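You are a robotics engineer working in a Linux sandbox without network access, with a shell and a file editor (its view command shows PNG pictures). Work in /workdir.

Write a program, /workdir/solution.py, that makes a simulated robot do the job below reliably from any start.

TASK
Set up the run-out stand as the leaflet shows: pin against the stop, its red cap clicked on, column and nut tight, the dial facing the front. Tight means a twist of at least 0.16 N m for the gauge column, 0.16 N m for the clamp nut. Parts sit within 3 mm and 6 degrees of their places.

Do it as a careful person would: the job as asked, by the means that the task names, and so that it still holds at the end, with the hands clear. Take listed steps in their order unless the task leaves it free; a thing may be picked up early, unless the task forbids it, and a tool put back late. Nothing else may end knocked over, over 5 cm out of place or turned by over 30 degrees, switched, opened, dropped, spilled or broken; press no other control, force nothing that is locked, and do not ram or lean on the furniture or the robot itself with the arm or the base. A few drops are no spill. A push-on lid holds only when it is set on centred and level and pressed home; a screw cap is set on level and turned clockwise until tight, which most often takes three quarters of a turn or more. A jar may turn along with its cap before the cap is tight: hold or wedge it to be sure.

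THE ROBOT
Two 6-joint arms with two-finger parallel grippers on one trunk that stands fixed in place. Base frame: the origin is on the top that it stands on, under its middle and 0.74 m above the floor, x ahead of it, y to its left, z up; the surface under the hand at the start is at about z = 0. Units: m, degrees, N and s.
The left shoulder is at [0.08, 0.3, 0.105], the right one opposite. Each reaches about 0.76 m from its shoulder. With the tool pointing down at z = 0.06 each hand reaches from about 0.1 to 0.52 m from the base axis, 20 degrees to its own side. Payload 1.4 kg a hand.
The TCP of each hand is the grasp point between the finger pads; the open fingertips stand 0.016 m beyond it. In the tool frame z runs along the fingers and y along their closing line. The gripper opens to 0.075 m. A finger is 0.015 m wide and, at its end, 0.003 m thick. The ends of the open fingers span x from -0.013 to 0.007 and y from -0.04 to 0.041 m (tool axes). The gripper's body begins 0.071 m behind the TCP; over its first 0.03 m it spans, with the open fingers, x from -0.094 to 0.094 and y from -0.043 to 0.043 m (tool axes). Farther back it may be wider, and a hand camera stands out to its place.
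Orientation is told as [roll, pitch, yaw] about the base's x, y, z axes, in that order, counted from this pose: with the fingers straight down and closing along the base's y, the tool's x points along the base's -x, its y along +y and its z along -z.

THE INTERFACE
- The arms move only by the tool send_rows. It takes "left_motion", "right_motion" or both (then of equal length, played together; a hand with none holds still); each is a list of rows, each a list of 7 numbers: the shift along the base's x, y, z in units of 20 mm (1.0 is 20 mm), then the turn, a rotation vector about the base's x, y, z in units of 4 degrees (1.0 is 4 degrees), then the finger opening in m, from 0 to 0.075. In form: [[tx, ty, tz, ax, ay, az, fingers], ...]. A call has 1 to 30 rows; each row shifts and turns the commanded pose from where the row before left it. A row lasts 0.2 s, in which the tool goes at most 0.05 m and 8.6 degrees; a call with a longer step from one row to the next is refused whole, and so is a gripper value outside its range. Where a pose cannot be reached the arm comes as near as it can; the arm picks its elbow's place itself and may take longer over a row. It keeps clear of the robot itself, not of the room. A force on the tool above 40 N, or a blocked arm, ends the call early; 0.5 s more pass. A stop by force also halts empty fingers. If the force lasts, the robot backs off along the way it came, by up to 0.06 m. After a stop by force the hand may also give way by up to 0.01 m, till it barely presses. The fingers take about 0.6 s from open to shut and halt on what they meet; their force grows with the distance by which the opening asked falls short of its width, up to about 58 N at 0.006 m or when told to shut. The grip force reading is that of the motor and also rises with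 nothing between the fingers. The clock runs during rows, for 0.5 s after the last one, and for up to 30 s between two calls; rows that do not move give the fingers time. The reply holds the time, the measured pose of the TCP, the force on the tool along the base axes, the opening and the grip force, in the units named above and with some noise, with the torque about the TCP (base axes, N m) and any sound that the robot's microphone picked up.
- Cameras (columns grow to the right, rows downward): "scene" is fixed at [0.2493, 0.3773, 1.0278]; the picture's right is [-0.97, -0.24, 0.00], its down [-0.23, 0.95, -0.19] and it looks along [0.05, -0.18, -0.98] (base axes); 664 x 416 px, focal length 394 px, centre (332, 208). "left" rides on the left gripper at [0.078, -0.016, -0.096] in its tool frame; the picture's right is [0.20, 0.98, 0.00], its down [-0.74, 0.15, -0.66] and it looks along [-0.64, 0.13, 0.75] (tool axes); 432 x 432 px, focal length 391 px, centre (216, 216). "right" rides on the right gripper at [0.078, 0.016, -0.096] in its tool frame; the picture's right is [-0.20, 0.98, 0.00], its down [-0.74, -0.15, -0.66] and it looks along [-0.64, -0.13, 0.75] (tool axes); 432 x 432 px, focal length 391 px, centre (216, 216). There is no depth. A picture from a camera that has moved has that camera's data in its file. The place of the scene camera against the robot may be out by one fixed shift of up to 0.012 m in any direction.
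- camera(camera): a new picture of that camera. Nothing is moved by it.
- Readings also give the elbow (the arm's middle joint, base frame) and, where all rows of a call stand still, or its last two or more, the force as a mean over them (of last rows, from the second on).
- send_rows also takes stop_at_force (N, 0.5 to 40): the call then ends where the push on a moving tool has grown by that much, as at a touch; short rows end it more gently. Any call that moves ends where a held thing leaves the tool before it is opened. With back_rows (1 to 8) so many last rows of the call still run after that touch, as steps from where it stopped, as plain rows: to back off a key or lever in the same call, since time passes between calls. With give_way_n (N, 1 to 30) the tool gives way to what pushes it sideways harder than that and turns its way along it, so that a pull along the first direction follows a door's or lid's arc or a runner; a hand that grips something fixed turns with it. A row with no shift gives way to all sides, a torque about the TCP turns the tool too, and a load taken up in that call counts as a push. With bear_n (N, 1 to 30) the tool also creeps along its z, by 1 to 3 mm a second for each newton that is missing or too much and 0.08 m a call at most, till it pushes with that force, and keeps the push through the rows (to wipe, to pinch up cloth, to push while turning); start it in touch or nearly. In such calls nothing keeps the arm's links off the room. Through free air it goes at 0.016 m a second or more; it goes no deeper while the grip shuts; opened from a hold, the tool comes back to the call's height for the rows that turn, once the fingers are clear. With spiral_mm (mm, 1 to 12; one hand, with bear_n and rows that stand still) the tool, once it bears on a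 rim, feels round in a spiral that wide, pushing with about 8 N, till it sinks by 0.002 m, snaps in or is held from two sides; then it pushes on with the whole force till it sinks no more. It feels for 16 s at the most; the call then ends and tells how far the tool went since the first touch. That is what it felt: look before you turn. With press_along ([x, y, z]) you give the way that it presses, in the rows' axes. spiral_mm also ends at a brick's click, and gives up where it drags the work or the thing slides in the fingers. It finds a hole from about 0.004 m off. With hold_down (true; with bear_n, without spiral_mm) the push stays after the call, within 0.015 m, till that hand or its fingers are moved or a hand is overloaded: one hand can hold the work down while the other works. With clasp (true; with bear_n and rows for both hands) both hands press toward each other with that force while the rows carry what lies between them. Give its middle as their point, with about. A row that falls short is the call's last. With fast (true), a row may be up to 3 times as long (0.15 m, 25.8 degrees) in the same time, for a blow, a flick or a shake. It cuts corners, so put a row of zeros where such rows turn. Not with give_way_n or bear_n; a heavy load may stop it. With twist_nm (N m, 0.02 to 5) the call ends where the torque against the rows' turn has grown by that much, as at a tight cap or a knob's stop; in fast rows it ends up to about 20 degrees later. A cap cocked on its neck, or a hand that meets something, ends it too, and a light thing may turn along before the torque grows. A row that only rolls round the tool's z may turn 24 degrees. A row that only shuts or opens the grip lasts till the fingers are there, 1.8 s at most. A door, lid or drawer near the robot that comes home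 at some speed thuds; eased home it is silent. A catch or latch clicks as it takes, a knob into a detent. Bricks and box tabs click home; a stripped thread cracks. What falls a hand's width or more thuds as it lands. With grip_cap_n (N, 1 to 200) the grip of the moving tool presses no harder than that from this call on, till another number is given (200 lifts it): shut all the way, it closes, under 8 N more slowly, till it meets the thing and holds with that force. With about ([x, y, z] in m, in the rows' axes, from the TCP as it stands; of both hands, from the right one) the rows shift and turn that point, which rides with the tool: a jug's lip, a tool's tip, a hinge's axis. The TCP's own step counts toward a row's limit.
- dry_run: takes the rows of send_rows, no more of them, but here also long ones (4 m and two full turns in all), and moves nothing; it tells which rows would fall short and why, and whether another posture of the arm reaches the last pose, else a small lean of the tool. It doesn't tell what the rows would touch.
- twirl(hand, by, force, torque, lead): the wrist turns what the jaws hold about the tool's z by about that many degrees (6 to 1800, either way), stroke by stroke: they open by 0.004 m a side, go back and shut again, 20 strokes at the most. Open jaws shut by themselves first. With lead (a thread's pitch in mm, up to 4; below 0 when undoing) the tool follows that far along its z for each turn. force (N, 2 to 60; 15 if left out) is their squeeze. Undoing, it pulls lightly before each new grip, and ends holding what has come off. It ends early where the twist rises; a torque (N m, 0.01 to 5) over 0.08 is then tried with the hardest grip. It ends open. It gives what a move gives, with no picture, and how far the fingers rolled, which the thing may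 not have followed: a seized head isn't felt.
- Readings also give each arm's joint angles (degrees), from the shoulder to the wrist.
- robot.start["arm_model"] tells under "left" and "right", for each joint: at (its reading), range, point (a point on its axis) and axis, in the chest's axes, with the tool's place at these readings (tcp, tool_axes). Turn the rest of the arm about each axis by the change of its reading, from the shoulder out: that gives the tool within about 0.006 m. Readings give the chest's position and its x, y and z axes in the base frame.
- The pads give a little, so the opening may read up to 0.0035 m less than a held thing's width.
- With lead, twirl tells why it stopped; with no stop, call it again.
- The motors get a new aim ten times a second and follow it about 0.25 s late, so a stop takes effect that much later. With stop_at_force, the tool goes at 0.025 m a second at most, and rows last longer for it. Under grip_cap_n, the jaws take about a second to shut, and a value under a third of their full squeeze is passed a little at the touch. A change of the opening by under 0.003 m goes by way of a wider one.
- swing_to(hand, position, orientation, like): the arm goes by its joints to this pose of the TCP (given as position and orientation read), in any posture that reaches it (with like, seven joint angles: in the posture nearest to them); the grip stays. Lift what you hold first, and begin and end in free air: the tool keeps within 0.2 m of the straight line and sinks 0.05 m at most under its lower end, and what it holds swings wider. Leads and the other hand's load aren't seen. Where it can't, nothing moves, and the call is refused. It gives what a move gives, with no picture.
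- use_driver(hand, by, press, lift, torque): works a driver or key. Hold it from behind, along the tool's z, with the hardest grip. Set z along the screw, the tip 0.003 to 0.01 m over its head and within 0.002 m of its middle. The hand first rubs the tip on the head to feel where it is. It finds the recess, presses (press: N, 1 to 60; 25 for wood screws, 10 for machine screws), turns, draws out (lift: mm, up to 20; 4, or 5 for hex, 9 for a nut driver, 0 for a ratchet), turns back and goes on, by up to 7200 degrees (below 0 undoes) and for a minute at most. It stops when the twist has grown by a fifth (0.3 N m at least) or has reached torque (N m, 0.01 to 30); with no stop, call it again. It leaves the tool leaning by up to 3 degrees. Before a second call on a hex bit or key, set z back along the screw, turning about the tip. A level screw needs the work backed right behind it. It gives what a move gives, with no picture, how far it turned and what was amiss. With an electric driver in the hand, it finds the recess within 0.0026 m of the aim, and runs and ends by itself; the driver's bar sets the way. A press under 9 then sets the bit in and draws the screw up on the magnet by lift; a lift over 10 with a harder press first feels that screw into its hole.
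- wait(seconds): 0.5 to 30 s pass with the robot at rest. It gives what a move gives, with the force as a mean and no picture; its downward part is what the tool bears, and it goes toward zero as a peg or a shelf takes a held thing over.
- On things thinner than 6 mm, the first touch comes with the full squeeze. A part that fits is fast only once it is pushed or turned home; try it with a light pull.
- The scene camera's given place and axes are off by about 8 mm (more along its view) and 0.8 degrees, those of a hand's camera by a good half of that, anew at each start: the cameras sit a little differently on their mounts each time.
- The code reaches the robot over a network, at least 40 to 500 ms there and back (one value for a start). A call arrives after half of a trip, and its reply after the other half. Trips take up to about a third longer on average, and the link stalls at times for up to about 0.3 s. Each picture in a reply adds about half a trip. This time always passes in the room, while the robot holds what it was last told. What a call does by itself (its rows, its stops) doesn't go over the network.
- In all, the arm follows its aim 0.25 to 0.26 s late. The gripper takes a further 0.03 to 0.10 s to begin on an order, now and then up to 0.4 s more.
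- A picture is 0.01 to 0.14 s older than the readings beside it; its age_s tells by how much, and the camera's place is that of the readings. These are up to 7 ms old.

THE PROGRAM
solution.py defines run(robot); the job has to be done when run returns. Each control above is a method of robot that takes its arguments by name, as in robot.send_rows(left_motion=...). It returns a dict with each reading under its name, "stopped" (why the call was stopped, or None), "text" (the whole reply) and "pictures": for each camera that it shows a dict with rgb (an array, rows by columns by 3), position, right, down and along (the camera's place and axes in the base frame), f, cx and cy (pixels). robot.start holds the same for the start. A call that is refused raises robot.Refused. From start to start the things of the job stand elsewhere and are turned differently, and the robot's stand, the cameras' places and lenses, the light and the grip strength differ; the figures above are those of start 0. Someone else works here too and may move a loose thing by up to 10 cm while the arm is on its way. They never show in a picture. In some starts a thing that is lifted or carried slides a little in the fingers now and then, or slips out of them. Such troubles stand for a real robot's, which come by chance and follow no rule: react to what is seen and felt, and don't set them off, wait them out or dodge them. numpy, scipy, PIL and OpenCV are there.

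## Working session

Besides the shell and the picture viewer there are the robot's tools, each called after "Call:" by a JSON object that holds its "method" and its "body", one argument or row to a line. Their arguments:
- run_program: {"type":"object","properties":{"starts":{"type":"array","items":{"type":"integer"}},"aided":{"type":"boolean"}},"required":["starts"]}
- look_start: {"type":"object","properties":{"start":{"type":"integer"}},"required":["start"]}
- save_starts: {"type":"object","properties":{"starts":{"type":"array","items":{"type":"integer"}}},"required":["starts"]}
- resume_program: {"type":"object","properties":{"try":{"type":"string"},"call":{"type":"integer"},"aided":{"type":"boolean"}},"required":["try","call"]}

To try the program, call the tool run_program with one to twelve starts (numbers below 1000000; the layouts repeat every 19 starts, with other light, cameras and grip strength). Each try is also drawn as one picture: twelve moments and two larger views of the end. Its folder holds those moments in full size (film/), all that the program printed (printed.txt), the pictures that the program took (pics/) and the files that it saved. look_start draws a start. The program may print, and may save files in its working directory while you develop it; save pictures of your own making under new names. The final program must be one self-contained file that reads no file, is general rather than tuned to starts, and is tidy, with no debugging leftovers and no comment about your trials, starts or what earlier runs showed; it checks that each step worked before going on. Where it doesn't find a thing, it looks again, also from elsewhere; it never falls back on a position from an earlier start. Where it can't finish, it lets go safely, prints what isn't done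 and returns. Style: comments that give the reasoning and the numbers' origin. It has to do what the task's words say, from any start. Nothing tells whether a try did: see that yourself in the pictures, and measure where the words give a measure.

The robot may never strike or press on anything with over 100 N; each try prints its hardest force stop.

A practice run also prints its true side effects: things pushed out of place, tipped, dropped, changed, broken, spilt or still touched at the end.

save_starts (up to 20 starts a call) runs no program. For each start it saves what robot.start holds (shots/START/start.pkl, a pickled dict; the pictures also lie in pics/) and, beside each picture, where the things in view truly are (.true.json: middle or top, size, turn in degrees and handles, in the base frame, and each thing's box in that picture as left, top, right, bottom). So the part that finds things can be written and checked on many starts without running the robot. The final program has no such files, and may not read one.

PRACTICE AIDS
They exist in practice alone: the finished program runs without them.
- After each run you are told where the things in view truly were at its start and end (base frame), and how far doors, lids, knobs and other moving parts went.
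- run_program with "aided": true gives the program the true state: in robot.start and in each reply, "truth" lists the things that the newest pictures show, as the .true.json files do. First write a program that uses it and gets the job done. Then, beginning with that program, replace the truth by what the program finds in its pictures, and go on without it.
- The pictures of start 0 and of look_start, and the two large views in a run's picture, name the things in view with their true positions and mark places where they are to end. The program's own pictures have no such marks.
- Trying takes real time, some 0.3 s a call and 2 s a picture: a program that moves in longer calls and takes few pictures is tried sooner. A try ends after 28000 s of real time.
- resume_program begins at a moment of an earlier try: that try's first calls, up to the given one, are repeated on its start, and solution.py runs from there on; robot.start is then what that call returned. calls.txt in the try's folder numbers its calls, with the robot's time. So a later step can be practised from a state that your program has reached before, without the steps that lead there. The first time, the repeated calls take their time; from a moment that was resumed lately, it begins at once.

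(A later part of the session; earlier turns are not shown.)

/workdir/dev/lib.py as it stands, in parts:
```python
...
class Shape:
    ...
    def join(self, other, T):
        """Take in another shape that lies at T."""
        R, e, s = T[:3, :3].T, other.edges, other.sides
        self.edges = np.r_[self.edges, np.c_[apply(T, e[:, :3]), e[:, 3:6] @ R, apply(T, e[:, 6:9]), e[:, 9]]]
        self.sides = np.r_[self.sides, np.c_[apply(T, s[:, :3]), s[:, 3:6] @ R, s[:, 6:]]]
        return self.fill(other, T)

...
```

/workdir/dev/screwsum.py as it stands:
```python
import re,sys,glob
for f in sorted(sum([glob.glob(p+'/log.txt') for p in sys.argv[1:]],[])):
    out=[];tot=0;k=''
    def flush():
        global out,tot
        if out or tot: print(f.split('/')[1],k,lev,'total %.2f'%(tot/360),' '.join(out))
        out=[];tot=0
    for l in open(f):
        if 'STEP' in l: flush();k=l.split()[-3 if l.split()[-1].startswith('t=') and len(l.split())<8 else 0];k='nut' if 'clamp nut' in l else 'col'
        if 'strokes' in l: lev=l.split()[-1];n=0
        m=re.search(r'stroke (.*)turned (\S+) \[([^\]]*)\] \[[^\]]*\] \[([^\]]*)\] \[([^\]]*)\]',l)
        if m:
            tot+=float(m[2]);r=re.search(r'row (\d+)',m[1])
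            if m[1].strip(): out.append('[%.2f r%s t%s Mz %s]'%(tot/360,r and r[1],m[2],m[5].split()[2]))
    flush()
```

```bash
cd /workdir; grep -n "def screw" -A140 src/h_fitter.py
```

```text
520:    def screw(self, axis):
521-        """Turn the held part clockwise about the z of its seat, stroke by stroke, until it is tight."""
522-        bench, hand, thing, hold, width = self.bench, self.hand, self.bench.held, self.bench.hold, self.hand.width
523-
524-        def tool(degrees, level):
525-            return axis @ frame(about(Z, degrees), level * Z) @ inv(hold)
526-
527-        def arc(start, end, level, lead=0.0):
528-            turns = np.linspace(start, end, 2 + int(abs(end - start) / 7))[1:]
529-            return self.survey.motor_joints(np.array([tool(a, level + lead * (a - start) / 360) for a in turns]))
530-
531-        def turned():
532-            return (start - bearing((inv(axis) @ hand.tool @ hold)[:3, 0]) + 30) % 360 - 30
533-
534-        def resists(first, level):
535-            # Friction in the wrist stops a stroke now and then, so the twist is measured at rest, step by step.
536-            twists = []
537-            for degrees in first - 1.5 * np.arange(1, 9):
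538-                hand.must(arc(degrees, degrees, level))
539-                twists.append(hand.moment[2])
540-                log('    twist %.1f %.1f' % (first - degrees, turned() - start + first), hand.force, hand.moment)  #dbg
541-            return min(twists[-2:]) > self.TWIST[thing.kind] - 0.03
542-
543-        level, steps = apply(inv(axis), apply(hand.tool, hold[:3, 3]))[2], np.arange(6, self.STROKE + 1, 6)
544-        space = bench.space(width + PLAY, False, [thing])
545-        forth, back = (np.cumprod(space.cost(np.array([[tool(sense * a, level), tool(sense * a, 0)] for a in steps])) < 2.5).sum() * 6
546-                       for sense in (-1, 1))
547-        while forth > 0 and hand.objection(arc(0, -forth, level)):
548-            forth -= 12
549-        back = min(back, self.STROKE - forth)
550-        while back > 0 and hand.objection(arc(0, back, level)):
551-            back -= 12
552-        log('  strokes', forth, back, 'level %.1f' % (level / MM))  #dbg
553-        start, total, press, tight, loose = 0, 0, 0.003, False, False
554-        while not tight and total < 12 * 360 and forth + back > 40:     # neither thread has more than six turns
555-            try:
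556-                stopped = hand.follow(arc(start, -forth, level - press, self.PITCH), twist_nm=self.TWIST[thing.kind]) or ''
557-                log('   stroke', stopped[:60], 'turned %.0f' % turned(), show(inv(axis) @ hand.tool @ hold), hand.force, hand.moment)  #dbg
558-                tight = 'torque' in stopped and resists(start - turned(), level - press)
559-                loose = not total and turned() > 80 and not self.on_thread()      # let go, it would fall
560-            finally:        # what is on its thread cannot be drawn out
561-                if not loose:
562-                    self.open(0.014)
563-            if loose:
564-                raise Setback('the %s has not caught its thread' % thing.kind.name)
565-            hand.resume()
566-            level, press, total = max(0, level - self.PITCH * turned() / 360), 0.0015, total + max(turned(), 60)
567-            hand.must(arc(start - turned(), 0 if tight else back, level))
568-            self.exit, start = hand.tool @ BACK, back
569-            if not tight:
570-                hand.settle(tool(start, level), hold[:3, 3], 0.001, 2)
571-                self.close(thing, width)
572-                bench.held = thing
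573-        if not tight:
574-            self.open()
575-            raise Setback('the %s does not get tight' % thing.kind.name)
576-
577-    def measure(self, view, thing, seat):
578-        """The match of a part that should be at a seat, with its pose on the plate, and how far off that looks."""
579-        kind = thing.kind
580-        plate = inv(self.survey.camera(view.q)) @ self.plate_here(view, SWINGING)
581-        match = view.match(kind.shape, plate @ seat, leeway(kind, seat), self.bench.screens(view, [thing]))
582-        if match: log('  seat', kind.name, 'score %.2f len %d' % (match.score, match.length), 'off %.1f' % (view.apart(kind.shape, plate @ seat, match.pose) / MM), six(offset(plate @ seat, match.pose)), snap('seat', view, [(kind.shape, match.pose)]))  #dbg
583-        if match and match.score > self.bench.SURE:
584-            return match._replace(pose=inv(plate) @ match.pose), view.apart(kind.shape, plate @ seat, match.pose)
585-        return None, np.inf
586-
587-    def locate(self, thing, seat):
588-        """A part's pose on the plate from pictures of either side, or None if they do not show it.
589-
590-        For a part without play it is enough that one picture shows it at its seat.
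591-        """
592-        bench, kind = self.bench, thing.kind
593-        weight, pulls, firm = np.linalg.inv(leeway(kind, seat)), [], kind not in (*SWINGING, CAP)
594-        for heading in [None] * (firm and kind not in SCREWED) + [-45, 45]:      # from above, a height does not show
595-            middle = apply(bench.pose(bench.plate) @ seat, kind.middle)
596-            view = self.hand.look() if heading is None else bench.inspect(middle, heading, 55, 0.19 + kind.radius)
597-            match, off = self.measure(view, thing, seat) if view else (None, np.inf)
598-            if firm and off < give(kind):
599-                return seat
600-            if match and heading:
601-                soften = np.linalg.inv(np.eye(6) + match.H @ doubt(0.5, 0.4))      # the plate is only seen so well
602-                weight = weight + soften @ match.H
603-                pulls.append(soften @ (match.b + match.H @ offset(seat, match.pose)))
604-        if pulls: log('  located', kind.name, len(pulls), six(np.linalg.solve(weight, sum(pulls))), judge_one(bench, kind), [t[1] for k in SCREWED for t in true(k) or []])  #dbg
605-        return nudge(seat, np.linalg.solve(weight, sum(pulls))) if pulls else None
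606-
607-    def confirm(self, thing, seat):
608-        """See that a part sits at its seat, with a margin to the 3 mm and 6 degrees that are allowed.
609-
610-        False if it took a push to get it there.
611-        """
612-        bench, kind, seen = self.bench, thing.kind, self.locate(thing, seat)
613-        slid = kind is CAP and seen is not None and seen[0, 3] - seat[0, 3] > 0.0014
614-        if slid:
615-            self.push_home(seen[0, 3] - seat[0, 3])
616-            seen = self.locate(thing, seat)
617-        if seen is None:
618-            thing.seat = None
619-            raise Missing(thing)
620-        # The dial leans by some degrees in its hole whatever is done, which leaves less for a turn about its stem.
621-        shift, swing = (seen - seat)[:3] @ [*kind.middle, 1], np.linalg.norm(offset(seat, seen)[3:] * [1, 1, 1 + (kind is DIAL)])
622-        # Nothing lies deeper than its seat, and the pin no farther in than the stop lets it.
623-        shift = np.linalg.norm([max(0, shift[0]) if kind is CAP else shift[0], shift[1], max(0, shift[2])])
624-        if kind is ARM and shift < 0.006:       # its play is centred later, with the dial
625-            thing.seat = seen
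626-        elif shift < (0.0018 if kind is DIAL else 0.0025) and swing < 5.5 * DEG:
627-            thing.seat = seat
628-        else:
629-            bench.enter(thing, bench.pose(bench.plate) @ seen, doubt(1, 1.5))
630-            raise Setback('the %s does not sit right' % kind.name)
631-        return not slid
632-
633-    def centre(self, goal):
634-        """Swing the gauge arm by the dial in it until it looks straight, and let go with the tool at a pose.
635-
636-        The wrist is so soft that it takes a slowly growing push to overcome the arm's friction.
637-        """
638-        bench, hand, arm = self.bench, self.hand, self.bench.gauge_arm()
639-        stem, along = apply(bench.hold, 0.032 * Z), bench.pose(bench.plate)[:3, 0]      # where it sits in the hole
640-        goal, force = shifted(goal, (hand.tool - goal)[2, 3] * Z), 0.0
641-        for _ in range(20):
642-            hand.press(goal, stem, force * along)
643-            match, _ = self.measure(hand.look(), arm, arm.seat)
644-            # Where the camera does not show the arm, the readings have to do; they miss a dial that tilts in its hole.
645-            off = apply(match.pose, ARM_FRONT)[0] if match else (apply(hand.tool, stem) - apply(goal, stem)) @ along
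646-            arm.seat = at(0, STUD, 0, about(Z, off / MM / (STUD - PIN_LINE) / DEG)) @ at(0, -STUD) @ dict(STEPS)[ARM]
647-            log('     centre %.2f off %.1f' % (force, off / MM), bool(match), six(difference(goal, hand.tool)), hand.force, judge_one(bench, ARM))  #dbg
648-            if abs(off) < 0.0007 or abs(force) > 10:
649-                break
650-            force -= np.sign(off) * np.clip(250 * abs(off), 0.4, 1)     # a newton moves the hand by 2 mm at the most
651-        hand.line(goal, 0.002)
652-        self.open()
653-
654-    def goal(self, kind, seat):
655-        plate = self.bench.pose(self.bench.plate)
656-        return Place(plate @ seat, plate[:3, :3] @ kind.way, kind.depth)
657-
658-    def put_away(self, seat):
659-        """Lay the held part down where it can be taken anew."""
660-        thing = self.bench.held
```

```bash
cd /workdir; ls runs | grep 041; for s in 72; do grep -E "stroke|twist|===|step" runs/041_start$s/log.txt | cut -c1-170 | tail -120; done
```

```text
041_start29
041_start45
041_start48
041_start66
041_start67
041_start69
041_start70
041_start72
[ 520]   strokes 174 30 level 4.8
[ 524]    stroke  turned 173 [-1.   1.3  3.6] [   0.1   -0.2 -172.6] [1.6 1.7 6.9] [-0.16 -0.07  0.04]
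[ 543]    stroke  turned 203 [0.6 1.4 3.5] [  -0.1    0.1 -172.5] [-0.9 -1.   0. ] [ 0.09 -0.36  0.05]
[ 557]    stroke  turned 203 [-0.6  1.4  2.7] [  -0.2   -0.1 -172.6] [-0.4 -0.2  0.5] [ 0.   -0.43  0.05]
[ 573]    stroke  turned 203 [-0.4  1.3  3.2] [  -0.1    0.1 -173.3] [0.4 0.5 3.4] [-0.13 -0.21  0.06]
[ 587]    stroke  turned 203 [-0.3  1.1  2.5] [   0.2    0.  -173.1] [1.  1.1 2.8] [-0.16 -0.13  0.07]
[ 602]    stroke  turned 203 [-0.2  1.4  2.4] [   0.1   -0.1 -172.6] [1.3 0.3 2.9] [-0.19 -0.13  0.06]
[ 618]    stroke  turned 203 [-0.5  1.6  1.4] [  -0.1    0.  -173. ] [-0.1  0.5  4.5] [-0.16 -0.08  0.04]
[ 628]    stroke stopped in row 9 (right hand): the torque grew by the amount turned 52 [-0.8  0.1  1.2] [ -0.2   0.2 -22.5] [-0.4  0.1  1.5] [ 0.11  0.1  -0.29]
[ 629]     twist 1.5 -0.3 [ 0.3  0.6 11.9] [-0.04  0.12 -0.16]
[ 629]     twist 3.0 -0.1 [ 0.6  1.1 10. ] [-0.14  0.33  0.09]
[ 630]     twist 4.5 0.5 [-2.3 -0.6  7.1] [-0.01  0.16  0.25]
[ 631]     twist 6.0 1.5 [-0.4 -0.2  5.5] [0.   0.14 0.27]
[ 632]     twist 7.5 2.8 [-1.2 -0.4  5. ] [0.01 0.13 0.32]
[ 632]     twist 9.0 4.5 [-1.4 -1.8  4.3] [0.09 0.19 0.35]
[ 633]     twist 10.5 5.8 [-0.6 -0.7  4.4] [-0.02  0.16  0.31]
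[ 634]     twist 12.0 7.4 [-0.8 -0.3  3.7] [-0.06  0.18  0.32]
[ 861]   strokes 120 84 level 5.4
[ 867]    stroke  turned 119 [-1.1  0.4  5.3] [  -0.     0.1 -118.7] [-1.5  0.9  6.4] [-0.05 -0.15  0.02]
[ 895]    stroke  turned 203 [-0.5  1.4  4.3] [  -0.4   -0.  -118.6] [-4.1 -1.6  1.3] [ 0.08 -0.39  0.07]
[ 914]    stroke  turned 202 [-0.8  1.4  3.6] [  -0.4   -0.2 -118.4] [0.2 0.3 1.5] [-0.35  0.43  0.05]
[ 933]    stroke  turned 203 [-0.5  1.5  3.3] [  -0.4   -0.  -118.6] [0.  0.2 3.3] [-0.08 -0.01  0.05]
[ 950]    stroke  turned 203 [-1.   0.9  1.9] [  -0.5    0.1 -118.7] [-0.1  1.4 -0.2] [-0.02 -0.08  0.02]
[ 967]    stroke  turned 203 [-0.4  2.   0.7] [  -0.7   -0.1 -118.8] [-4.4 -1.9  0.2] [ 0.25 -0.61  0.04]
[ 979]    stroke stopped in row 3 (right hand): the torque grew by the amount turned 12 [-0.2  0.4  0.8] [-0.2  0.  71.9] [-1.3 -1.   0.2] [ 0.1  -0.29  0.  ]
[ 980]     twist 1.5 -0.3 [-7.3 -4.8  0.5] [ 0.49 -1.01  0.11]
[ 981]     twist 3.0 0.1 [-4.  -2.9 -0.5] [ 0.46 -0.99  0.26]
[ 982]     twist 4.5 1.2 [ 0.2 -2.2  1.5] [ 0.19 -0.31  0.42]
[ 984]     twist 6.0 2.2 [-5.2 -4.1 -0.2] [ 0.43 -0.76  0.42]
[ 985]     twist 7.5 3.2 [-4.7 -4.  -0.5] [ 0.62 -0.9   0.54]
[ 986]     twist 9.0 4.6 [-1.  -3.2 -0.1] [ 0.36 -0.24  0.56]
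[ 987]     twist 10.5 5.9 [-3.8 -3.   0. ] [ 0.56 -0.59  0.64]
[ 989]     twist 12.0 7.0 [-4.  -5.2  0.2] [ 0.68 -0.92  0.67]
```

```bash
cd /workdir; python dev/screwsum.py 'runs/041_*'; grep -n "PITCH\|TWIST\|STROKE" src/*.py | head -20; tail -30 runs/041_start72/log.txt | cut -c1-250; ls runs/041_start72
```

```text
041_start29 col 2.6 total 3.98 [3.98 r8 t46 Mz -0.2]
041_start29 nut 7.1 total 5.23 [5.23 r4 t7 Mz -0.18]
041_start45 col 2.7 total 4.94 [3.98 r21 t133 Mz -0.13] [3.99 r3 t4 Mz -0.08] [4.01 r3 t5 Mz -0.13] [4.03 r3 t7 Mz -0.11] [4.05 r3 t7 Mz -0.1] [4.07 r3 t7 Mz -0.11] [4.09 r3 t8 Mz -0.05] [4.11 r3 t7 Mz -0.13] [4.13 r3 t8 Mz -0.13] [4.15 r3 t7 Mz -0.09] [4.17 r3 t9 Mz -0.09] [4.19 r3 t7 Mz -0.14] [4.21 r3 t7 Mz -0.13] [4.23 r3 t7 Mz -0.11] [4.25 r3 t7 Mz -0.13] [4.27 r3 t7 Mz -0.12] [4.30 r3 t10 Mz -0.09] [4.32 r3 t7 Mz -0.11] [4.34 r3 t7 Mz -0.1] [4.36 r3 t7 Mz -0.08] [4.38 r3 t7 Mz -0.08] [4.40 r3 t7 Mz -0.12] [4.42 r3 t7 Mz -0.11] [4.44 r3 t8 Mz -0.11] [4.46 r3 t6 Mz -0.12] [4.47 r3 t7 Mz -0.14] [4.49 r3 t6 Mz -0.15] [4.51 r3 t7 Mz -0.11] [4.53 r3 t7 Mz -0.12] [4.55 r3 t8 Mz -0.08] [4.57 r3 t7 Mz -0.13] [4.60 r3 t9 Mz -0.04] [4.62 r3 t7 Mz -0.11] [4.63 r3 t6 Mz -0.13] [4.66 r3 t8 Mz -0.07] [4.68 r3 t9 Mz -0.06] [4.70 r3 t7 Mz -0.1] [4.72 r3 t7 Mz -0.1] [4.74 r3 t6 Mz -0.09] [4.76 r3 t8 Mz -0.1] [4.78 r3 t6 Mz -0.12] [4.80 r3 t8 Mz -0.13] [4.82 r3 t7 Mz -0.13] [4.83 r3 t6 Mz -0.1] [4.85 r3 t7 Mz -0.11] [4.88 r3 t8 Mz -0.13] [4.89 r3 t7 Mz -0.09] [4.91 r3 t7 Mz -0.12] [4.94 r3 t8 Mz -0.15]
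041_start45 col 0.8 total 1.62 [0.02 r3 t6 Mz -0.11] [0.03 r3 t6 Mz -0.16] [0.05 r3 t5 Mz -0.16] [0.06 r3 t5 Mz -0.1] [0.08 r3 t6 Mz -0.14] [0.09 r3 t5 Mz -0.17] [0.11 r3 t6 Mz -0.1] [0.12 r3 t6 Mz -0.17] [0.14 r3 t6 Mz -0.15] [0.16 r3 t6 Mz -0.17] [0.17 r3 t6 Mz -0.11] [0.19 r3 t6 Mz -0.15] [0.21 r3 t6 Mz -0.14] [0.23 r3 t7 Mz -0.12] [0.24 r3 t5 Mz -0.11] [0.26 r3 t5 Mz -0.17] [0.27 r3 t5 Mz -0.17] [0.28 r3 t5 Mz -0.16] [0.30 r3 t6 Mz -0.19] [0.31 r3 t5 Mz -0.2] [0.33 r3 t6 Mz -0.17] [0.35 r3 t6 Mz -0.15] [0.36 r3 t5 Mz -0.18] [0.38 r3 t5 Mz -0.19] [0.39 r3 t6 Mz -0.18] [0.41 r3 t6 Mz -0.14] [0.42 r3 t6 Mz -0.16] [0.44 r3 t5 Mz -0.14] [0.45 r3 t5 Mz -0.18] [0.47 r3 t5 Mz -0.2] [1.01 r3 t6 Mz -0.1] [1.02 r3 t5 Mz -0.21] [1.04 r3 t6 Mz -0.13] [1.06 r3 t8 Mz -0.19] [1.07 r3 t5 Mz -0.19] [1.09 r3 t7 Mz -0.19] [1.11 r3 t5 Mz -0.2] [1.12 r3 t6 Mz -0.15] [1.14 r3 t5 Mz -0.18] [1.16 r3 t7 Mz -0.2] [1.17 r3 t5 Mz -0.15] [1.19 r3 t7 Mz -0.18] [1.21 r3 t5 Mz -0.16] [1.22 r3 t5 Mz -0.13] [1.24 r3 t6 Mz -0.19] [1.25 r3 t6 Mz -0.18] [1.27 r3 t5 Mz -0.19] [1.28 r3 t5 Mz -0.19] [1.29 r3 t5 Mz -0.18] [1.31 r3 t5 Mz -0.18] [1.32 r3 t6 Mz -0.17] [1.35 r3 t8 Mz -0.2] [1.36 r3 t5 Mz -0.16] [1.38 r3 t5 Mz -0.21] [1.39 r3 t5 Mz -0.2] [1.41 r3 t6 Mz -0.19] [1.42 r3 t5 Mz -0.17] [1.44 r3 t6 Mz -0.18] [1.45 r3 t5 Mz -0.19] [1.47 r3 t6 Mz -0.2] [1.48 r3 t6 Mz -0.18] [1.50 r3 t6 Mz -0.16] [1.51 r3 t5 Mz -0.13] [1.53 r3 t7 Mz -0.14] [1.56 r3 t9 Mz -0.11] [1.57 r3 t5 Mz -0.18] [1.59 r3 t5 Mz -0.16] [1.60 r3 t5 Mz -0.12] [1.62 r3 t6 Mz -0.18]
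041_start45 col -0.1 total 0.83 [0.02 r3 t7 Mz -0.15] [0.04 r3 t8 Mz -0.14] [0.06 r3 t6 Mz -0.09] [0.07 r3 t6 Mz -0.14] [0.10 r3 t8 Mz -0.17] [0.11 r3 t6 Mz -0.12] [0.13 r3 t6 Mz -0.17] [0.15 r3 t6 Mz -0.09] [0.17 r3 t7 Mz -0.12] [0.19 r3 t7 Mz -0.14] [0.20 r3 t6 Mz -0.09] [0.22 r3 t6 Mz -0.15] [0.23 r3 t5 Mz -0.12] [0.25 r3 t5 Mz -0.15] [0.27 r3 t7 Mz -0.11] [0.28 r3 t6 Mz -0.16] [0.30 r3 t7 Mz -0.15] [0.32 r3 t6 Mz -0.16] [0.34 r3 t6 Mz -0.13] [0.36 r3 t7 Mz -0.13] [0.38 r3 t8 Mz -0.13] [0.40 r3 t7 Mz -0.14] [0.41 r3 t6 Mz -0.11] [0.44 r3 t8 Mz -0.13] [0.46 r3 t8 Mz -0.17] [0.49 r3 t11 Mz -0.2] [0.51 r3 t6 Mz -0.15] [0.53 r3 t7 Mz -0.09] [0.54 r3 t7 Mz -0.12] [0.56 r3 t6 Mz -0.12] [0.57 r3 t5 Mz -0.15] [0.61 r3 t11 Mz -0.07] [0.62 r3 t6 Mz -0.13] [0.64 r3 t7 Mz -0.1] [0.66 r3 t7 Mz -0.1] [0.68 r3 t7 Mz -0.16] [0.71 r3 t12 Mz -0.2] [0.73 r3 t5 Mz -0.19] [0.74 r3 t6 Mz -0.14] [0.76 r3 t6 Mz -0.11] [0.78 r3 t7 Mz -0.16] [0.80 r3 t7 Mz -0.13] [0.81 r3 t5 Mz -0.19] [0.83 r3 t6 Mz -0.16]
041_start45 nut 5.7 total 0.41 
041_start45 nut 6.4 total 5.27 [5.27 r23 t147 Mz -0.35]
041_start48 col 4.4 total 3.98 [3.98 r9 t55 Mz -0.25]
041_start48 nut 6.7 total 5.32 [5.32 r22 t141 Mz -0.06]
041_start66 col 3.8 total 3.99 [3.99 r11 t66 Mz -0.26]
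041_start66 nut 4.6 total 5.14 [3.38 r8 t41 Mz -0.06] [3.78 r23 t144 Mz -0.05] [3.89 r8 t37 Mz -0.06] [5.14 r8 t47 Mz -0.26]
041_start67 col 4.2 total 3.98 [3.98 r18 t118 Mz -0.21]
041_start67 nut 6.1 total 5.26 [5.26 r8 t44 Mz 0.08]
041_start69 col 4.0 total 4.00 [4.00 r11 t67 Mz -0.27]
041_start69 nut 4.2 total 3.49 
041_start69 nut 1.1 total 1.89 [1.89 r25 t160 Mz -0.2]
041_start70 col 4.2 total 3.98 [3.98 r10 t61 Mz -0.17]
041_start70 nut 4.2 total 5.27 [5.27 r16 t96 Mz 0.06]
041_start72 col 4.8 total 4.01 [4.01 r9 t52 Mz -0.29]
041_start72 nut 5.4 total 3.18 [3.18 r3 t12 Mz 0.]
src/h_fitter.py:163:    PITCH = 0.00125         # of the M8 threads
src/h_fitter.py:164:    TWIST = {COLUMN: 0.25, NUT: 0.3}    # well over what is asked; on the column's shaft the pads slip at about 0.3
src/h_fitter.py:165:    STROKE = 204            # degrees that the 30 rows of one call turn
src/h_fitter.py:541:            return min(twists[-2:]) > self.TWIST[thing.kind] - 0.03
src/h_fitter.py:543:        level, steps = apply(inv(axis), apply(hand.tool, hold[:3, 3]))[2], np.arange(6, self.STROKE + 1, 6)
src/h_fitter.py:549:        back = min(back, self.STROKE - forth)
src/h_fitter.py:556:                stopped = hand.follow(arc(start, -forth, level - press, self.PITCH), twist_nm=self.TWIST[thing.kind]) or ''
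src/h_fitter.py:566:            level, press, total = max(0, level - self.PITCH * turned() / 360), 0.0015, total + max(turned(), 60)
[ 859]      slide level 5.2 short 6.2 [-0.6 -0.7  0. ] [-0.1  0.2  0.1] [2.4 1.7 5.9]
[ 861]      slide level 3.2 short 5.4 [-0.4 -0.7 -0. ] [-0.2  0.1  0.1] [0.4 1.1 8.9]
[ 861]   insert clamp nut 0 short 5.4 False
[ 861]   strokes 120 84 level 5.4
[ 867]    stroke  turned 119 [-1.1  0.4  5.3] [  -0.     0.1 -118.7] [-1.5  0.9  6.4] [-0.05 -0.15  0.02]
[ 868]      slide level 10.0 short 11.2 [ 0.1 -0.4  0. ] [ 0.1 -0.2  1. ] [-5.  -1.  -6.2]
[ 870]      slide level 8.0 short 10.6 [-0.5  0.1  0. ] [ 0.2 -0.2  0.6] [ -4.5  -2.7 -12.4]
[ 871]      slide push 5 short 10.8 [ 0.3 -0.3  0. ] [-0.1 -0.   0. ] [ 2.   2.  -1.6]
[ 871]    on thread True 1.2 [ 2.   2.  -1.6]
[ 895]    stroke  turned 203 [-0.5  1.4  4.3] [  -0.4   -0.  -118.6] [-4.1 -1.6  1.3] [ 0.08 -0.39  0.07]
[ 914]    stroke  turned 202 [-0.8  1.4  3.6] [  -0.4   -0.2 -118.4] [0.2 0.3 1.5] [-0.35  0.43  0.05]
[ 933]    stroke  turned 203 [-0.5  1.5  3.3] [  -0.4   -0.  -118.6] [0.  0.2 3.3] [-0.08 -0.01  0.05]
[ 950]    stroke  turned 203 [-1.   0.9  1.9] [  -0.5    0.1 -118.7] [-0.1  1.4 -0.2] [-0.02 -0.08  0.02]
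[ 967]    stroke  turned 203 [-0.4  2.   0.7] [  -0.7   -0.1 -118.8] [-4.4 -1.9  0.2] [ 0.25 -0.61  0.04]
[ 979]    KEYS {'stopped in row 3 (right hand)': 'the torque grew by the amount asked; the commanded pose is now the measured one'}
[ 979]    STOP stopped in row 3 (right hand): the torque grew by the amount asked; the commanded pose is now the measured one [-1.3 -1.   0.2] 0.0305
[ 979]    stroke stopped in row 3 (right hand): the torque grew by the amount turned 12 [-0.2  0.4  0.8] [-0.2  0.  71.9] [-1.3 -1.   0.2] [ 0.1  -0.29  0.  ]
[ 980]     twist 1.5 -0.3 [-7.3 -4.8  0.5] [ 0.49 -1.01  0.11]
[ 981]     twist 3.0 0.1 [-4.  -2.9 -0.5] [ 0.46 -0.99  0.26]
[ 982]     twist 4.5 1.2 [ 0.2 -2.2  1.5] [ 0.19 -0.31  0.42]
[ 984]     twist 6.0 2.2 [-5.2 -4.1 -0.2] [ 0.43 -0.76  0.42]
[ 985]     twist 7.5 3.2 [-4.7 -4.  -0.5] [ 0.62 -0.9   0.54]
[ 986]     twist 9.0 4.6 [-1.  -3.2 -0.1] [ 0.36 -0.24  0.56]
[ 987]     twist 10.5 5.9 [-3.8 -3.   0. ] [ 0.56 -0.59  0.64]
[ 989]     twist 12.0 7.0 [-4.  -5.2  0.2] [ 0.68 -0.92  0.67]
[ 996]   plate score 0.79 len 236 [ 0.72 -0.04  0.69  0.05  0.19  0.23] 104
[ 996]    tempered [ 0.84  0.07  0.43  0.05  0.05 -0.01]
[ 996]   seat clamp nut score 0.78 len 113 off 1.0 [ 0.39  0.16  1.08 -0.38 -1.03  0.01] 105
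[ 996] doubtful []
[ 999] END [] t=866 column 1.1, sleeve 0.7, rod 1.4, arm 2.4/4/4, nut 3.3
calls.txt
d001_base_plate.jpg
d002_base_plate.jpg
d003_base_plate.jpg
d004_leaflet.jpg
d005_leaflet.jpg
d006_leaflet.jpg
d007_leaflet.jpg
d008_holder.jpg
d009_holder.jpg
d010_end_stop.jpg
d011_end_stop.jpg
d012_red_cap.jpg
d013_red_cap.jpg
d014_gauge_arm.jpg
d015_gauge_arm.jpg
d016_vee_block.jpg
d017_vee_block.jpg
d018_vee_block.jpg
d019_vee_block.jpg
d020_vee_block.jpg
d021_clamp_nut.jpg
d022_clamp_nut.jpg
d023_clamp_nut.jpg
d024_test_pin.jpg
d025_test_pin.jpg
d026_dial_gauge.jpg
d027_dial_gauge.jpg
d028_dial_gauge.jpg
d029_guide_rod.jpg
d030_guide_rod.jpg
d031_height_sleeve.jpg
d032_height_sleeve.jpg
d033_height_sleeve.jpg
d034_gauge_column.jpg
d035_gauge_column.jpg
d036_base_plate.jpg
d037_base_plate.jpg
d038_base_plate.jpg
d039_base_plate.jpg
d040_base_plate.jpg
d041_base_plate.jpg
d042_base_plate.jpg
d043_gauge_column.jpg
d044_hold.jpg
d045_hold.jpg
d046_plate.jpg
d047_hold.jpg
d048_plate.jpg
d049_hold.jpg
d050_plate.jpg
d051_hold.jpg
d052_plate.jpg
d053_hold.jpg
d054_plate.jpg
d055_plate.jpg
d056_seat.jpg
d057_height_sleeve.jpg
d058_hold.jpg
d059_hold.jpg
d060_plate.jpg
d061_hold.jpg
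d062_plate.jpg
d063_hold.jpg
d064_plate.jpg
d065_plate.jpg
d066_seat.jpg
d067_holder.jpg
d068_guide_rod.jpg
d069_hold.jpg
d070_hold.jpg
d071_plate.jpg
d072_hold.jpg
d073_plate.jpg
d074_hold.jpg
d075_plate.jpg
d076_hold.jpg
d077_plate.jpg
d078_hold.jpg
d079_plate.jpg
d080_plate.jpg
d081_seat.jpg
d082_gauge_arm.jpg
d083_gauge_arm.jpg
d084_holder.jpg
d085_gauge_arm.jpg
d086_gauge_arm.jpg
d087_gauge_arm.jpg
d088_hold.jpg
d089_hold.jpg
d090_plate.jpg
d091_hold.jpg
d092_plate.jpg
d093_plate.jpg
d094_seat.jpg
d095_plate.jpg
d096_seat.jpg
d097_holder.jpg
d098_clamp_nut.jpg
d099_hold.jpg
d100_hold.jpg
d101_plate.jpg
d102_hold.jpg
d103_plate.jpg
d104_plate.jpg
d105_seat.jpg
film
film.png
log.txt
lost_086.pkl
pics
printed.txt
solution.py
state_00_0.pkl
state_01_0.pkl
state_02_0.pkl
state_03_0.pkl
state_03_1.pkl
state_04_0.pkl
tap.pkl
```

```bash
cd /workdir; for s in 29 48 66 67 69 70; do echo == $s; grep -E "strokes|stroke stopped|twist" runs/041_start$s/log.txt | python -c "
import sys,re
row=[]
for l in sys.stdin:
    if 'twist' in l:
        n=re.findall(r'-?\d+\.?\d*',l.split('twist')[1])
        row.append('%s:%s'%(n[1],n[-1]))
    else:
        if row: print('     ',' '.join(row)); row=[]
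        print(re.sub(r'stopped in row.*amount','STOP',l.rstrip())[:150])
if row: print('     ',' '.join(row))
"; done
```

```text
== 29
[ 467]   strokes 174 30 level 2.6
[ 570]    stroke STOP turned 46 [ 0.3 -1.6 -2.4] [ -0.1  -0.2 -16.1] [-2.4 -0.7  0.3] [ 0.07  0.05 -0.2 ]
      -0.4:0.06 -0.2:0.22 0.7:0.35 2.2:0.36 3.6:0.29 5.1:0.3 6.7:0.28 7.9:0.36
[ 810]   strokes 114 48 level 7.1
[1011]    stroke STOP turned 7 [ 1.2 -1.1 -2.7] [-0.7 -0.2 41.3] [-2.3 -0.1 -0.7] [ 0.11 -0.15 -0.18]
      -0.7:-0.12 -0.6:0.23 0.1:0.22 1.6:0.23 3.1:0.27 4.3:0.3 5.9:0.31 7.0:0.29
== 48
[ 508]   strokes 162 42 level 4.4
[ 609]    stroke STOP turned 55 [0.5 0.5 0.5] [  0.1  -0.5 -13.3] [-0.8  0.3  1. ] [-0.07 -0.17 -0.25]
      -0.2:-0.06 0.0:0.01 0.3:0.21 1.7:0.17 3.4:0.19 4.6:0.22 6.0:0.27 7.4:0.29
[ 788]   strokes 120 48 level 6.7
[ 975]    stroke stopped in row 22 (right hand): the torque grew by the amoun turned 141 [-0.1 -3.   0.9] [ -0.8  -1.2 -92.7] [1.6 1.8 4.3] [-0.07  0.
      0.3:0.07 0.4:0.24 0.7:0.57 1.7:0.73 3.0:0.7 4.8:0.63 5.9:0.73 7.1:0.85
== 66
[ 533]   strokes 162 42 level 3.8
[ 635]    stroke STOP turned 66 [-0.1  0.4 -0.1] [  0.   -0.  -23.7] [ 1.8 -0.2  1.8] [ 0.15 -0.09 -0.26]
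      -0.4:-0.14 -0.1:0.05 0.3:0.23 1.3:0.29 2.7:0.3 4.2:0.39 5.6:0.34 7.0:0.3
[ 882]   strokes 168 36 level 4.6
[ 988]    stroke STOP  turned 41 [-0.6 -0.6 -1.1] [-0.6 -0.1 -5.3] [-1.6  0.4  0.7] [ 0.08  0.03 -0.06]
      -1.2:0.08 0.4:0.05 2.1:0.05 3.8:0.01 5.1:0.04 6.5:0.05 8.0:0.05 9.6:0.06
[1015]    stroke STOP turned 144 [-1.3 -2.  -2.6] [  -0.7   -0.6 -108.3] [ 3.8 -0.5  2.5] [-0.06  0.43 -0.05]
      -0.9:0.21 -0.5:0.24 0.9:0.37 2.0:0.35 3.4:0.35 5.0:0.32 6.9:0.23 8.4:0.23
[1038]    stroke STOP  turned 37 [ 0.1 -0.7 -1.1] [-0.3 -0.  -1.2] [-0.6  1.1  2. ] [-0.05 -0.12 -0.06]
      -0.6:0.04 0.8:0.06 2.1:0.07 3.9:0.08 5.2:0.09 6.9:0.05 8.4:0.07 9.8:0.04
[1095]    stroke STOP  turned 47 [ 1.3 -0.3 -1.8] [ -0.2  -0.2 -11.4] [1.2 0.4 1.5] [ 0.08  0.17 -0.26]
      0.4:0. 0.6:0. 0.8:0.29 1.8:0.31 3.6:0.31 4.8:0.31 6.5:0.35 7.8:0.36
== 67
[ 507]   strokes 174 18 level 4.2
[ 613]    stroke stopped in row 18 (right hand): the torque grew by the amoun turned 118 [-1.3 -0.2 -1.1] [  -0.7    0.2 -100.1] [-0.2  0.6  3.7] [ 0.
      0.0:-0.03 0.0:0.26 1.0:0.32 2.5:0.31 3.9:0.32 5.5:0.32 6.9:0.33 8.8:0.39
[ 848]   strokes 84 78 level 6.1
[1068]    stroke STOP turned 44 [ 1.7  0.1 -0.9] [-0.6 -0.6 33.7] [ 1.1 -0.6  1.9] [0.12 0.17 0.08]
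      0.0:0.14 0.3:0.34 0.4:0.72 0.9:0.84 2.6:0.74 4.6:0.71 5.8:0.75 7.0:0.7
== 69
[ 430]   strokes 162 42 level 4.0
[ 521]    stroke STOP turned 67 [0.3 0.9 0.2] [  0.2  -0.2 -24.7] [ 3.7 -0.2  3.2] [-0.1   0.1  -0.27]
      0.1:-0.08 0.3:0.13 0.7:0.3 2.3:0.3 3.7:0.32 5.1:0.33 6.4:0.32 7.9:0.31
[ 767]   strokes 114 30 level 4.2
[ 974]   strokes 114 90 level 1.1
[1034]    stroke STOP turned 160 [-0.4 -1.5 -1.6] [ -0.3  -0.8 -69.5] [0.5 0.6 0.1] [-0.02 -0.03 -0.2 ]
      -0.1:-0.02 0.2:0.11 0.4:0.34 0.8:0.54 1.8:0.62 2.8:0.72 3.8:0.75 4.8:0.87
== 70
[ 398]   strokes 162 42 level 4.2
[ 517]    stroke STOP turned 61 [-0.2 -1.7 -0.7] [ -0.5  -0.1 -19.4] [0.1 0.  2.2] [ 0.01 -0.02 -0.17]
      0.1:0.05 0.4:0.16 0.7:0.28 2.1:0.31 3.6:0.35 4.9:0.3 6.4:0.33 8.1:0.31
[ 784]   strokes 180 24 level 4.2
[ 990]    stroke STOP turned 96 [-1.2 -0.8  0.1] [ -0.5  -0.7 -71.7] [0.4 0.4 0.8] [-0.04 -0.03  0.06]
      0.1:0.14 0.3:0.32 0.4:0.69 0.5:0.72 1.3:0.91 2.2:0.93 2.9:1.01 3.8:1.19
```

```bash
cd /workdir; cat runs/041_start72/printed.txt | tail -20 | cut -c1-600; grep -n -E "gauge arm|clamp nut" runs/041_start72/log.txt | cut -c1-260 | tail -40
```

```text
gauge arm: the gauge arm is not where it was
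The stand is set up.
24:[ 221]  rank gauge arm 10 11 [0.57, 0.45, 0.44] [ 429.9 -461.6   -0.5] [   0.4   -0.6 -172.1]
25:[ 251]  rank gauge arm 2 7 [0.73, 0.53] [ 430.8 -464.     0.3] [  -0.2    0.2 -172.1]
26:[ 251]   found gauge arm [ 431. -464.    8.] TRUE [([0.438, -0.457, 0.008], -172.0, 0)] 14
27:[ 251]   sight gauge arm score 0.79 len 271 [ 0.06 -0.73  0.95 -0.01  0.98 -0.01] 15
28:[ 252]   way round gauge arm 90.3
29:[ 252]   way round gauge arm 90.3
30:[ 252]   way round gauge arm 90.3
31:[ 252]   way round gauge arm 90.3
42:[ 358]  rank clamp nut 16 11 [0.74, 0.71] [ 456.6 -311.7   -3.7] [ 0.2  0.4 -0. ]
43:[ 358]   found clamp nut [ 457. -312.    6.] TRUE [([0.466, -0.309, 0.01], -33.0, 0)] 21
44:[ 358]   sight clamp nut score 0.69 len 98 [ 0.44  0.42 -0.49  0.07  0.03 -0.03] 22
45:[ 359]   sight clamp nut score 0.80 len 117 [-1.64  4.65 -4.04  0.31  0.42 -0.08] 23
233:[ 749] STEP 3 gauge arm  t=604
234:[ 749]  plan gauge arm direct 2.7
235:[ 754]  pick gauge arm [-0.  -4.4 18.9] [-180.   10.  -90.] [-24.  28.  68.  76.   7.  56.]
236:[ 754]   sight gauge arm score 0.02 len 228 [ 0.85  0.32  0.04 -0.02 -0.08 -0.1 ] 82
237:[ 755]   sight gauge arm score 0.05 len 252 [ 6.15 10.68  2.37  0.26 -0.02  0.25] 83
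238:[ 755] STEP 3 gauge arm the gauge arm is not where it was t=611
240:[ 771]  rank gauge arm 2 12 [0.73, 0.46, 0.46, 0.4] [ 385.  -506.7    0.8] [   0.7    0.2 -162.5]
241:[ 771]   found gauge arm [ 385. -507.    9.] TRUE [([0.393, -0.501, 0.008], -163.0, 0)] 85
242:[ 771]   sight gauge arm score 0.80 len 221 [-1.58  2.14  1.09  0.64  0.3   0.34] 86
243:[ 771]   way round gauge arm 91.1
244:[ 771]   way round gauge arm 91.1
245:[ 771]   way round gauge arm 91.1
246:[ 771]   way round gauge arm 91.1
248:[ 772]  plan gauge arm direct 2.6
249:[ 777]  pick gauge arm [-0.  -4.4 18.9] [-180.   10.  -90.] [-33.  23.  76.  71.   6.  39.]
250:[ 777]   sight gauge arm score 0.86 len 226 [-0.41 -0.1  -0.13  0.17 -0.18 -0.06] 87
273:[ 810]   insert gauge arm 0 short -1.2 False
276:[ 818]   seat gauge arm score 0.77 len 239 off 4.1 [-0.1   0.25 -2.24  4.29 -0.53  0.27] 94
279:[ 822]   seat gauge arm score 0.79 len 201 off 5.2 [ 0.38  0.31 -2.28  4.32  0.37  0.05] 96
280:[ 822]   located gauge arm 2 [ 0.21  0.44 -2.49  4.23 -0.1   0.17] TRUE [ 0.4 -0.1 -1.5]/0/4 [26.0, -33.0]
283:[ 824] STEP 4 clamp nut  t=696
284:[ 825]  plan clamp nut direct 4.3
285:[ 831]  pick clamp nut [-0.9  0.  19.9] [180.  10. 180.] [-2. 27. 70. 71. -2. -3.]
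286:[ 831]   sight clamp nut score 0.71 len 108 [-0.33  1.49 -0.77 -0.02 -0.17  0.1 ] 98
302:[ 861]   insert clamp nut 0 short 5.4 False
327:[ 996]   seat clamp nut score 0.78 len 113 off 1.0 [ 0.39  0.16  1.08 -0.38 -1.03  0.01] 105
```

View /workdir/runs/041_start72/film.png

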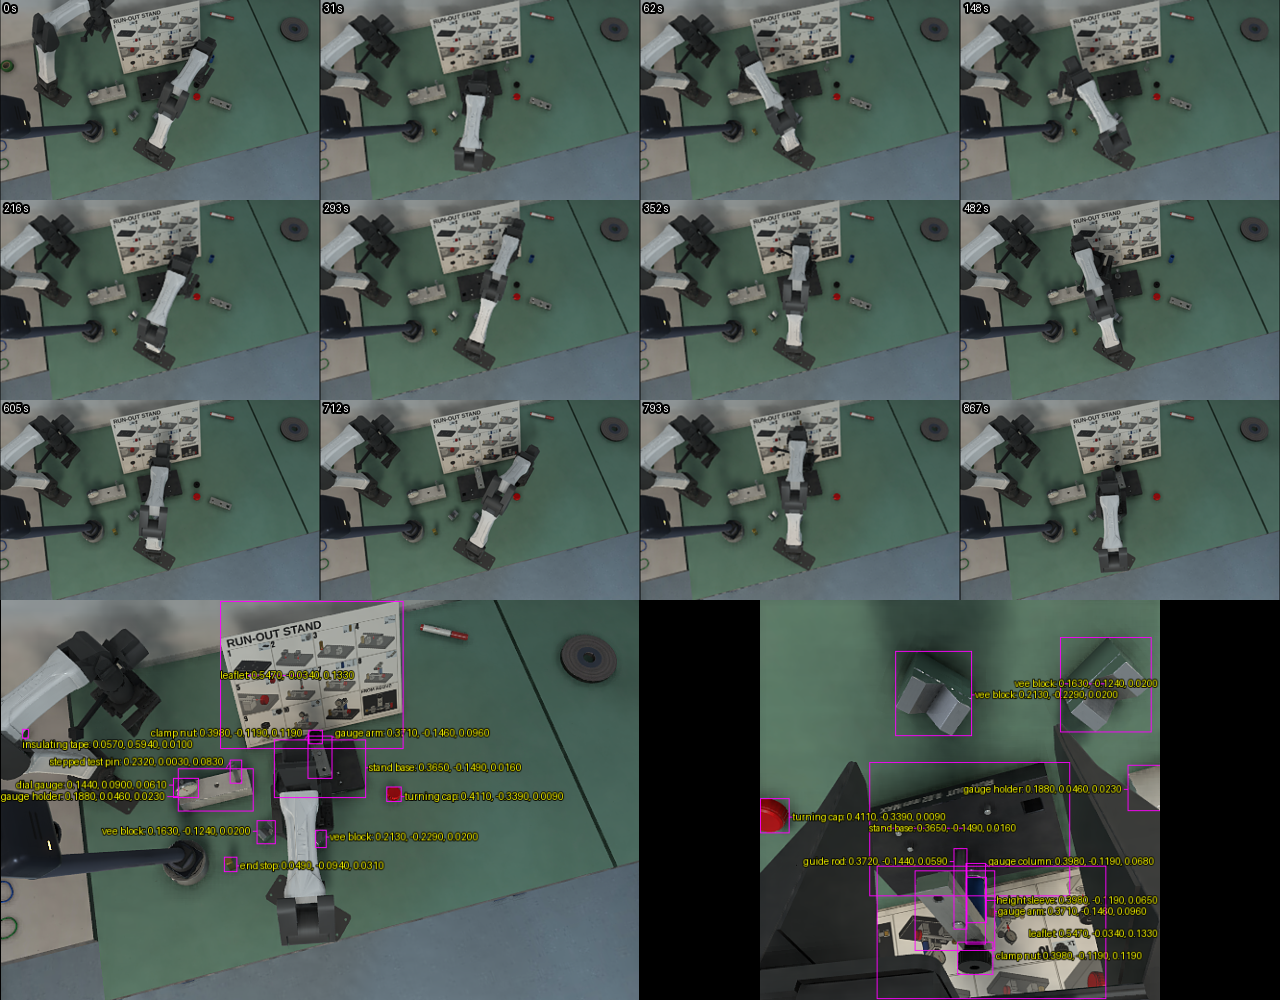

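```bash
cd /workdir; for s in 45; do echo == $s; grep -E "strokes|stroke stopped|twist" runs/041_start$s/log.txt | python -c "
import sys,re
row=[]
for l in sys.stdin:
    if 'twist' in l:
        n=re.findall(r'-?\d+\.?\d*',l.split('twist')[1])
        row.append('%s:%s'%(n[1],n[-1]))
    else:
        if row: print('     ',' '.join(row)); row=[]
        if 'strokes' in l: print(re.sub(r'stopped in row.*amount','STOP',l.rstrip())[:150])
if row: print('     ',' '.join(row))
" | awk 'NR<12 || /strokes/ || NR%12==0'; done; grep -n -E "grip|plan" runs/041_start45/log.txt | grep -i column | cut -c1-220 | head; cat dev/x_screw.py
```

```text
== 45
[ 463]   strokes 162 30 level 2.7
      -0.1:0.08 0.2:0.3 1.6:0.3 3.1:0.23 5.2:0.23 6.4:0.21 7.9:0.19 9.4:0.16
      -0.7:0.02 -0.2:0.28 1.0:0.28 3.2:0.09 4.6:0.14 6.0:0.12 7.6:0.16 8.9:0.1
      -1.1:0.11 -0.8:0.27 0.5:0.25 2.2:0.36 3.6:0.37 4.9:0.32 7.0:0.22 8.6:0.22
      -1.2:0.01 -0.6:0.38 0.5:0.36 2.2:0.39 3.7:0.25 5.4:0.22 7.1:0.2 8.6:0.17
      -1.4:0.11 -1.0:0.32 0.7:0.24 2.4:0.27 3.5:0.37 5.3:0.2 6.8:0.17 8.5:0.14
      -1.4:0. -0.7:0.27 0.6:0.36 2.3:0.36 3.6:0.21 5.6:0.21 7.2:0.22 8.6:0.16
      -1.2:0.11 -0.7:0.31 0.8:0.28 2.2:0.29 4.1:0.23 6.1:0.22 7.3:0.18 8.9:0.13
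      -1.2:0.14 -0.6:0.28 0.9:0.29 2.4:0.33 3.9:0.23 5.6:0.12 7.5:0.14 8.6:0.18
      -1.6:0.09 -1.2:0.35 0.5:0.26 2.1:0.39 3.2:0.37 5.4:0.18 6.8:0.17 8.4:0.16
      -1.0:0.16 -0.5:0.26 1.1:0.27 2.6:0.29 3.9:0.28 6.0:0.12 7.7:0.15 8.9:0.15
      -1.2:0.05 -1.0:0.26 0.3:0.22 1.8:0.26 3.8:0.14 5.1:0.17 6.7:0.16 8.4:0.08
      -1.1:0.09 -0.9:0.24 0.6:0.34 2.4:0.26 3.9:0.27 5.5:0.06 7.5:0.16 8.6:0.18
      -1.7:0.04 -1.2:0.29 0.4:0.37 1.7:0.28 3.2:0.24 4.9:0.2 7.0:0.07 8.2:0.2
      -1.2:0.06 -0.7:0.34 1.0:0.33 2.7:0.31 4.1:0.29 6.2:0.07 7.8:0.12 9.0:0.12
[1177]   strokes 102 90 level 0.8
      -1.4:0.11 -0.9:0.35 0.0:0.32 1.7:0.38 3.6:0.29 4.7:0.32 7.2:0.14 8.6:0.13
      -1.1:0.03 -0.5:0.35 0.3:0.36 2.0:0.38 3.4:0.34 5.3:0.31 7.1:0.15 8.7:0.16
      -0.2:0.02 -0.1:0.3 1.2:0.32 2.8:0.37 4.3:0.3 6.3:0.17 7.9:0.17 9.4:0.19
      -1.4:0.19 -0.6:0.3 0.5:0.32 2.0:0.28 3.7:0.28 5.9:0.12 7.2:0.15 8.7:0.18
      -0.5:0.1 -0.2:0.29 1.0:0.32 2.4:0.33 4.4:0.37 5.8:0.3 7.9:0.13 9.4:0.2
      -1.1:0.1 -0.7:0.27 0.5:0.31 2.0:0.33 3.8:0.33 5.0:0.31 7.1:0.09 8.6:0.13
[1839]   strokes 102 90 level -0.1
      -0.7:0. -0.3:0.28 0.8:0.37 2.5:0.44 4.1:0.35 5.5:0.28 7.4:0.22 9.0:0.2
      -0.4:0.08 0.2:0.28 1.4:0.38 3.0:0.39 4.6:0.32 6.0:0.3 8.1:0.18 9.6:0.21
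      -0.8:-0.01 -0.5:0.29 0.8:0.38 2.4:0.34 4.1:0.34 5.3:0.3 7.2:0.19 8.8:0.17
[2460]   strokes 150 18 level 5.7
[2493]   strokes 144 18 level 6.4
      -0.1:-0.11 0.4:0.31 1.5:0.41 2.4:0.55 3.4:0.51 4.8:0.49 6.9:0.44 8.3:0.57
73:[ 425]  plan gauge column direct 1.7
655:[1167]  plan gauge column direct 1.8
1430:[1827]  plan gauge column direct 1.8

# dev only: just the screwed stack
import random as _random
STEPS[:]=STEPS[5:10]
if _random.SystemRandom().random()<0.35: COLUMN.grips=[g for g in COLUMN.grips if abs(g.pose[2,2])<0.88]
```

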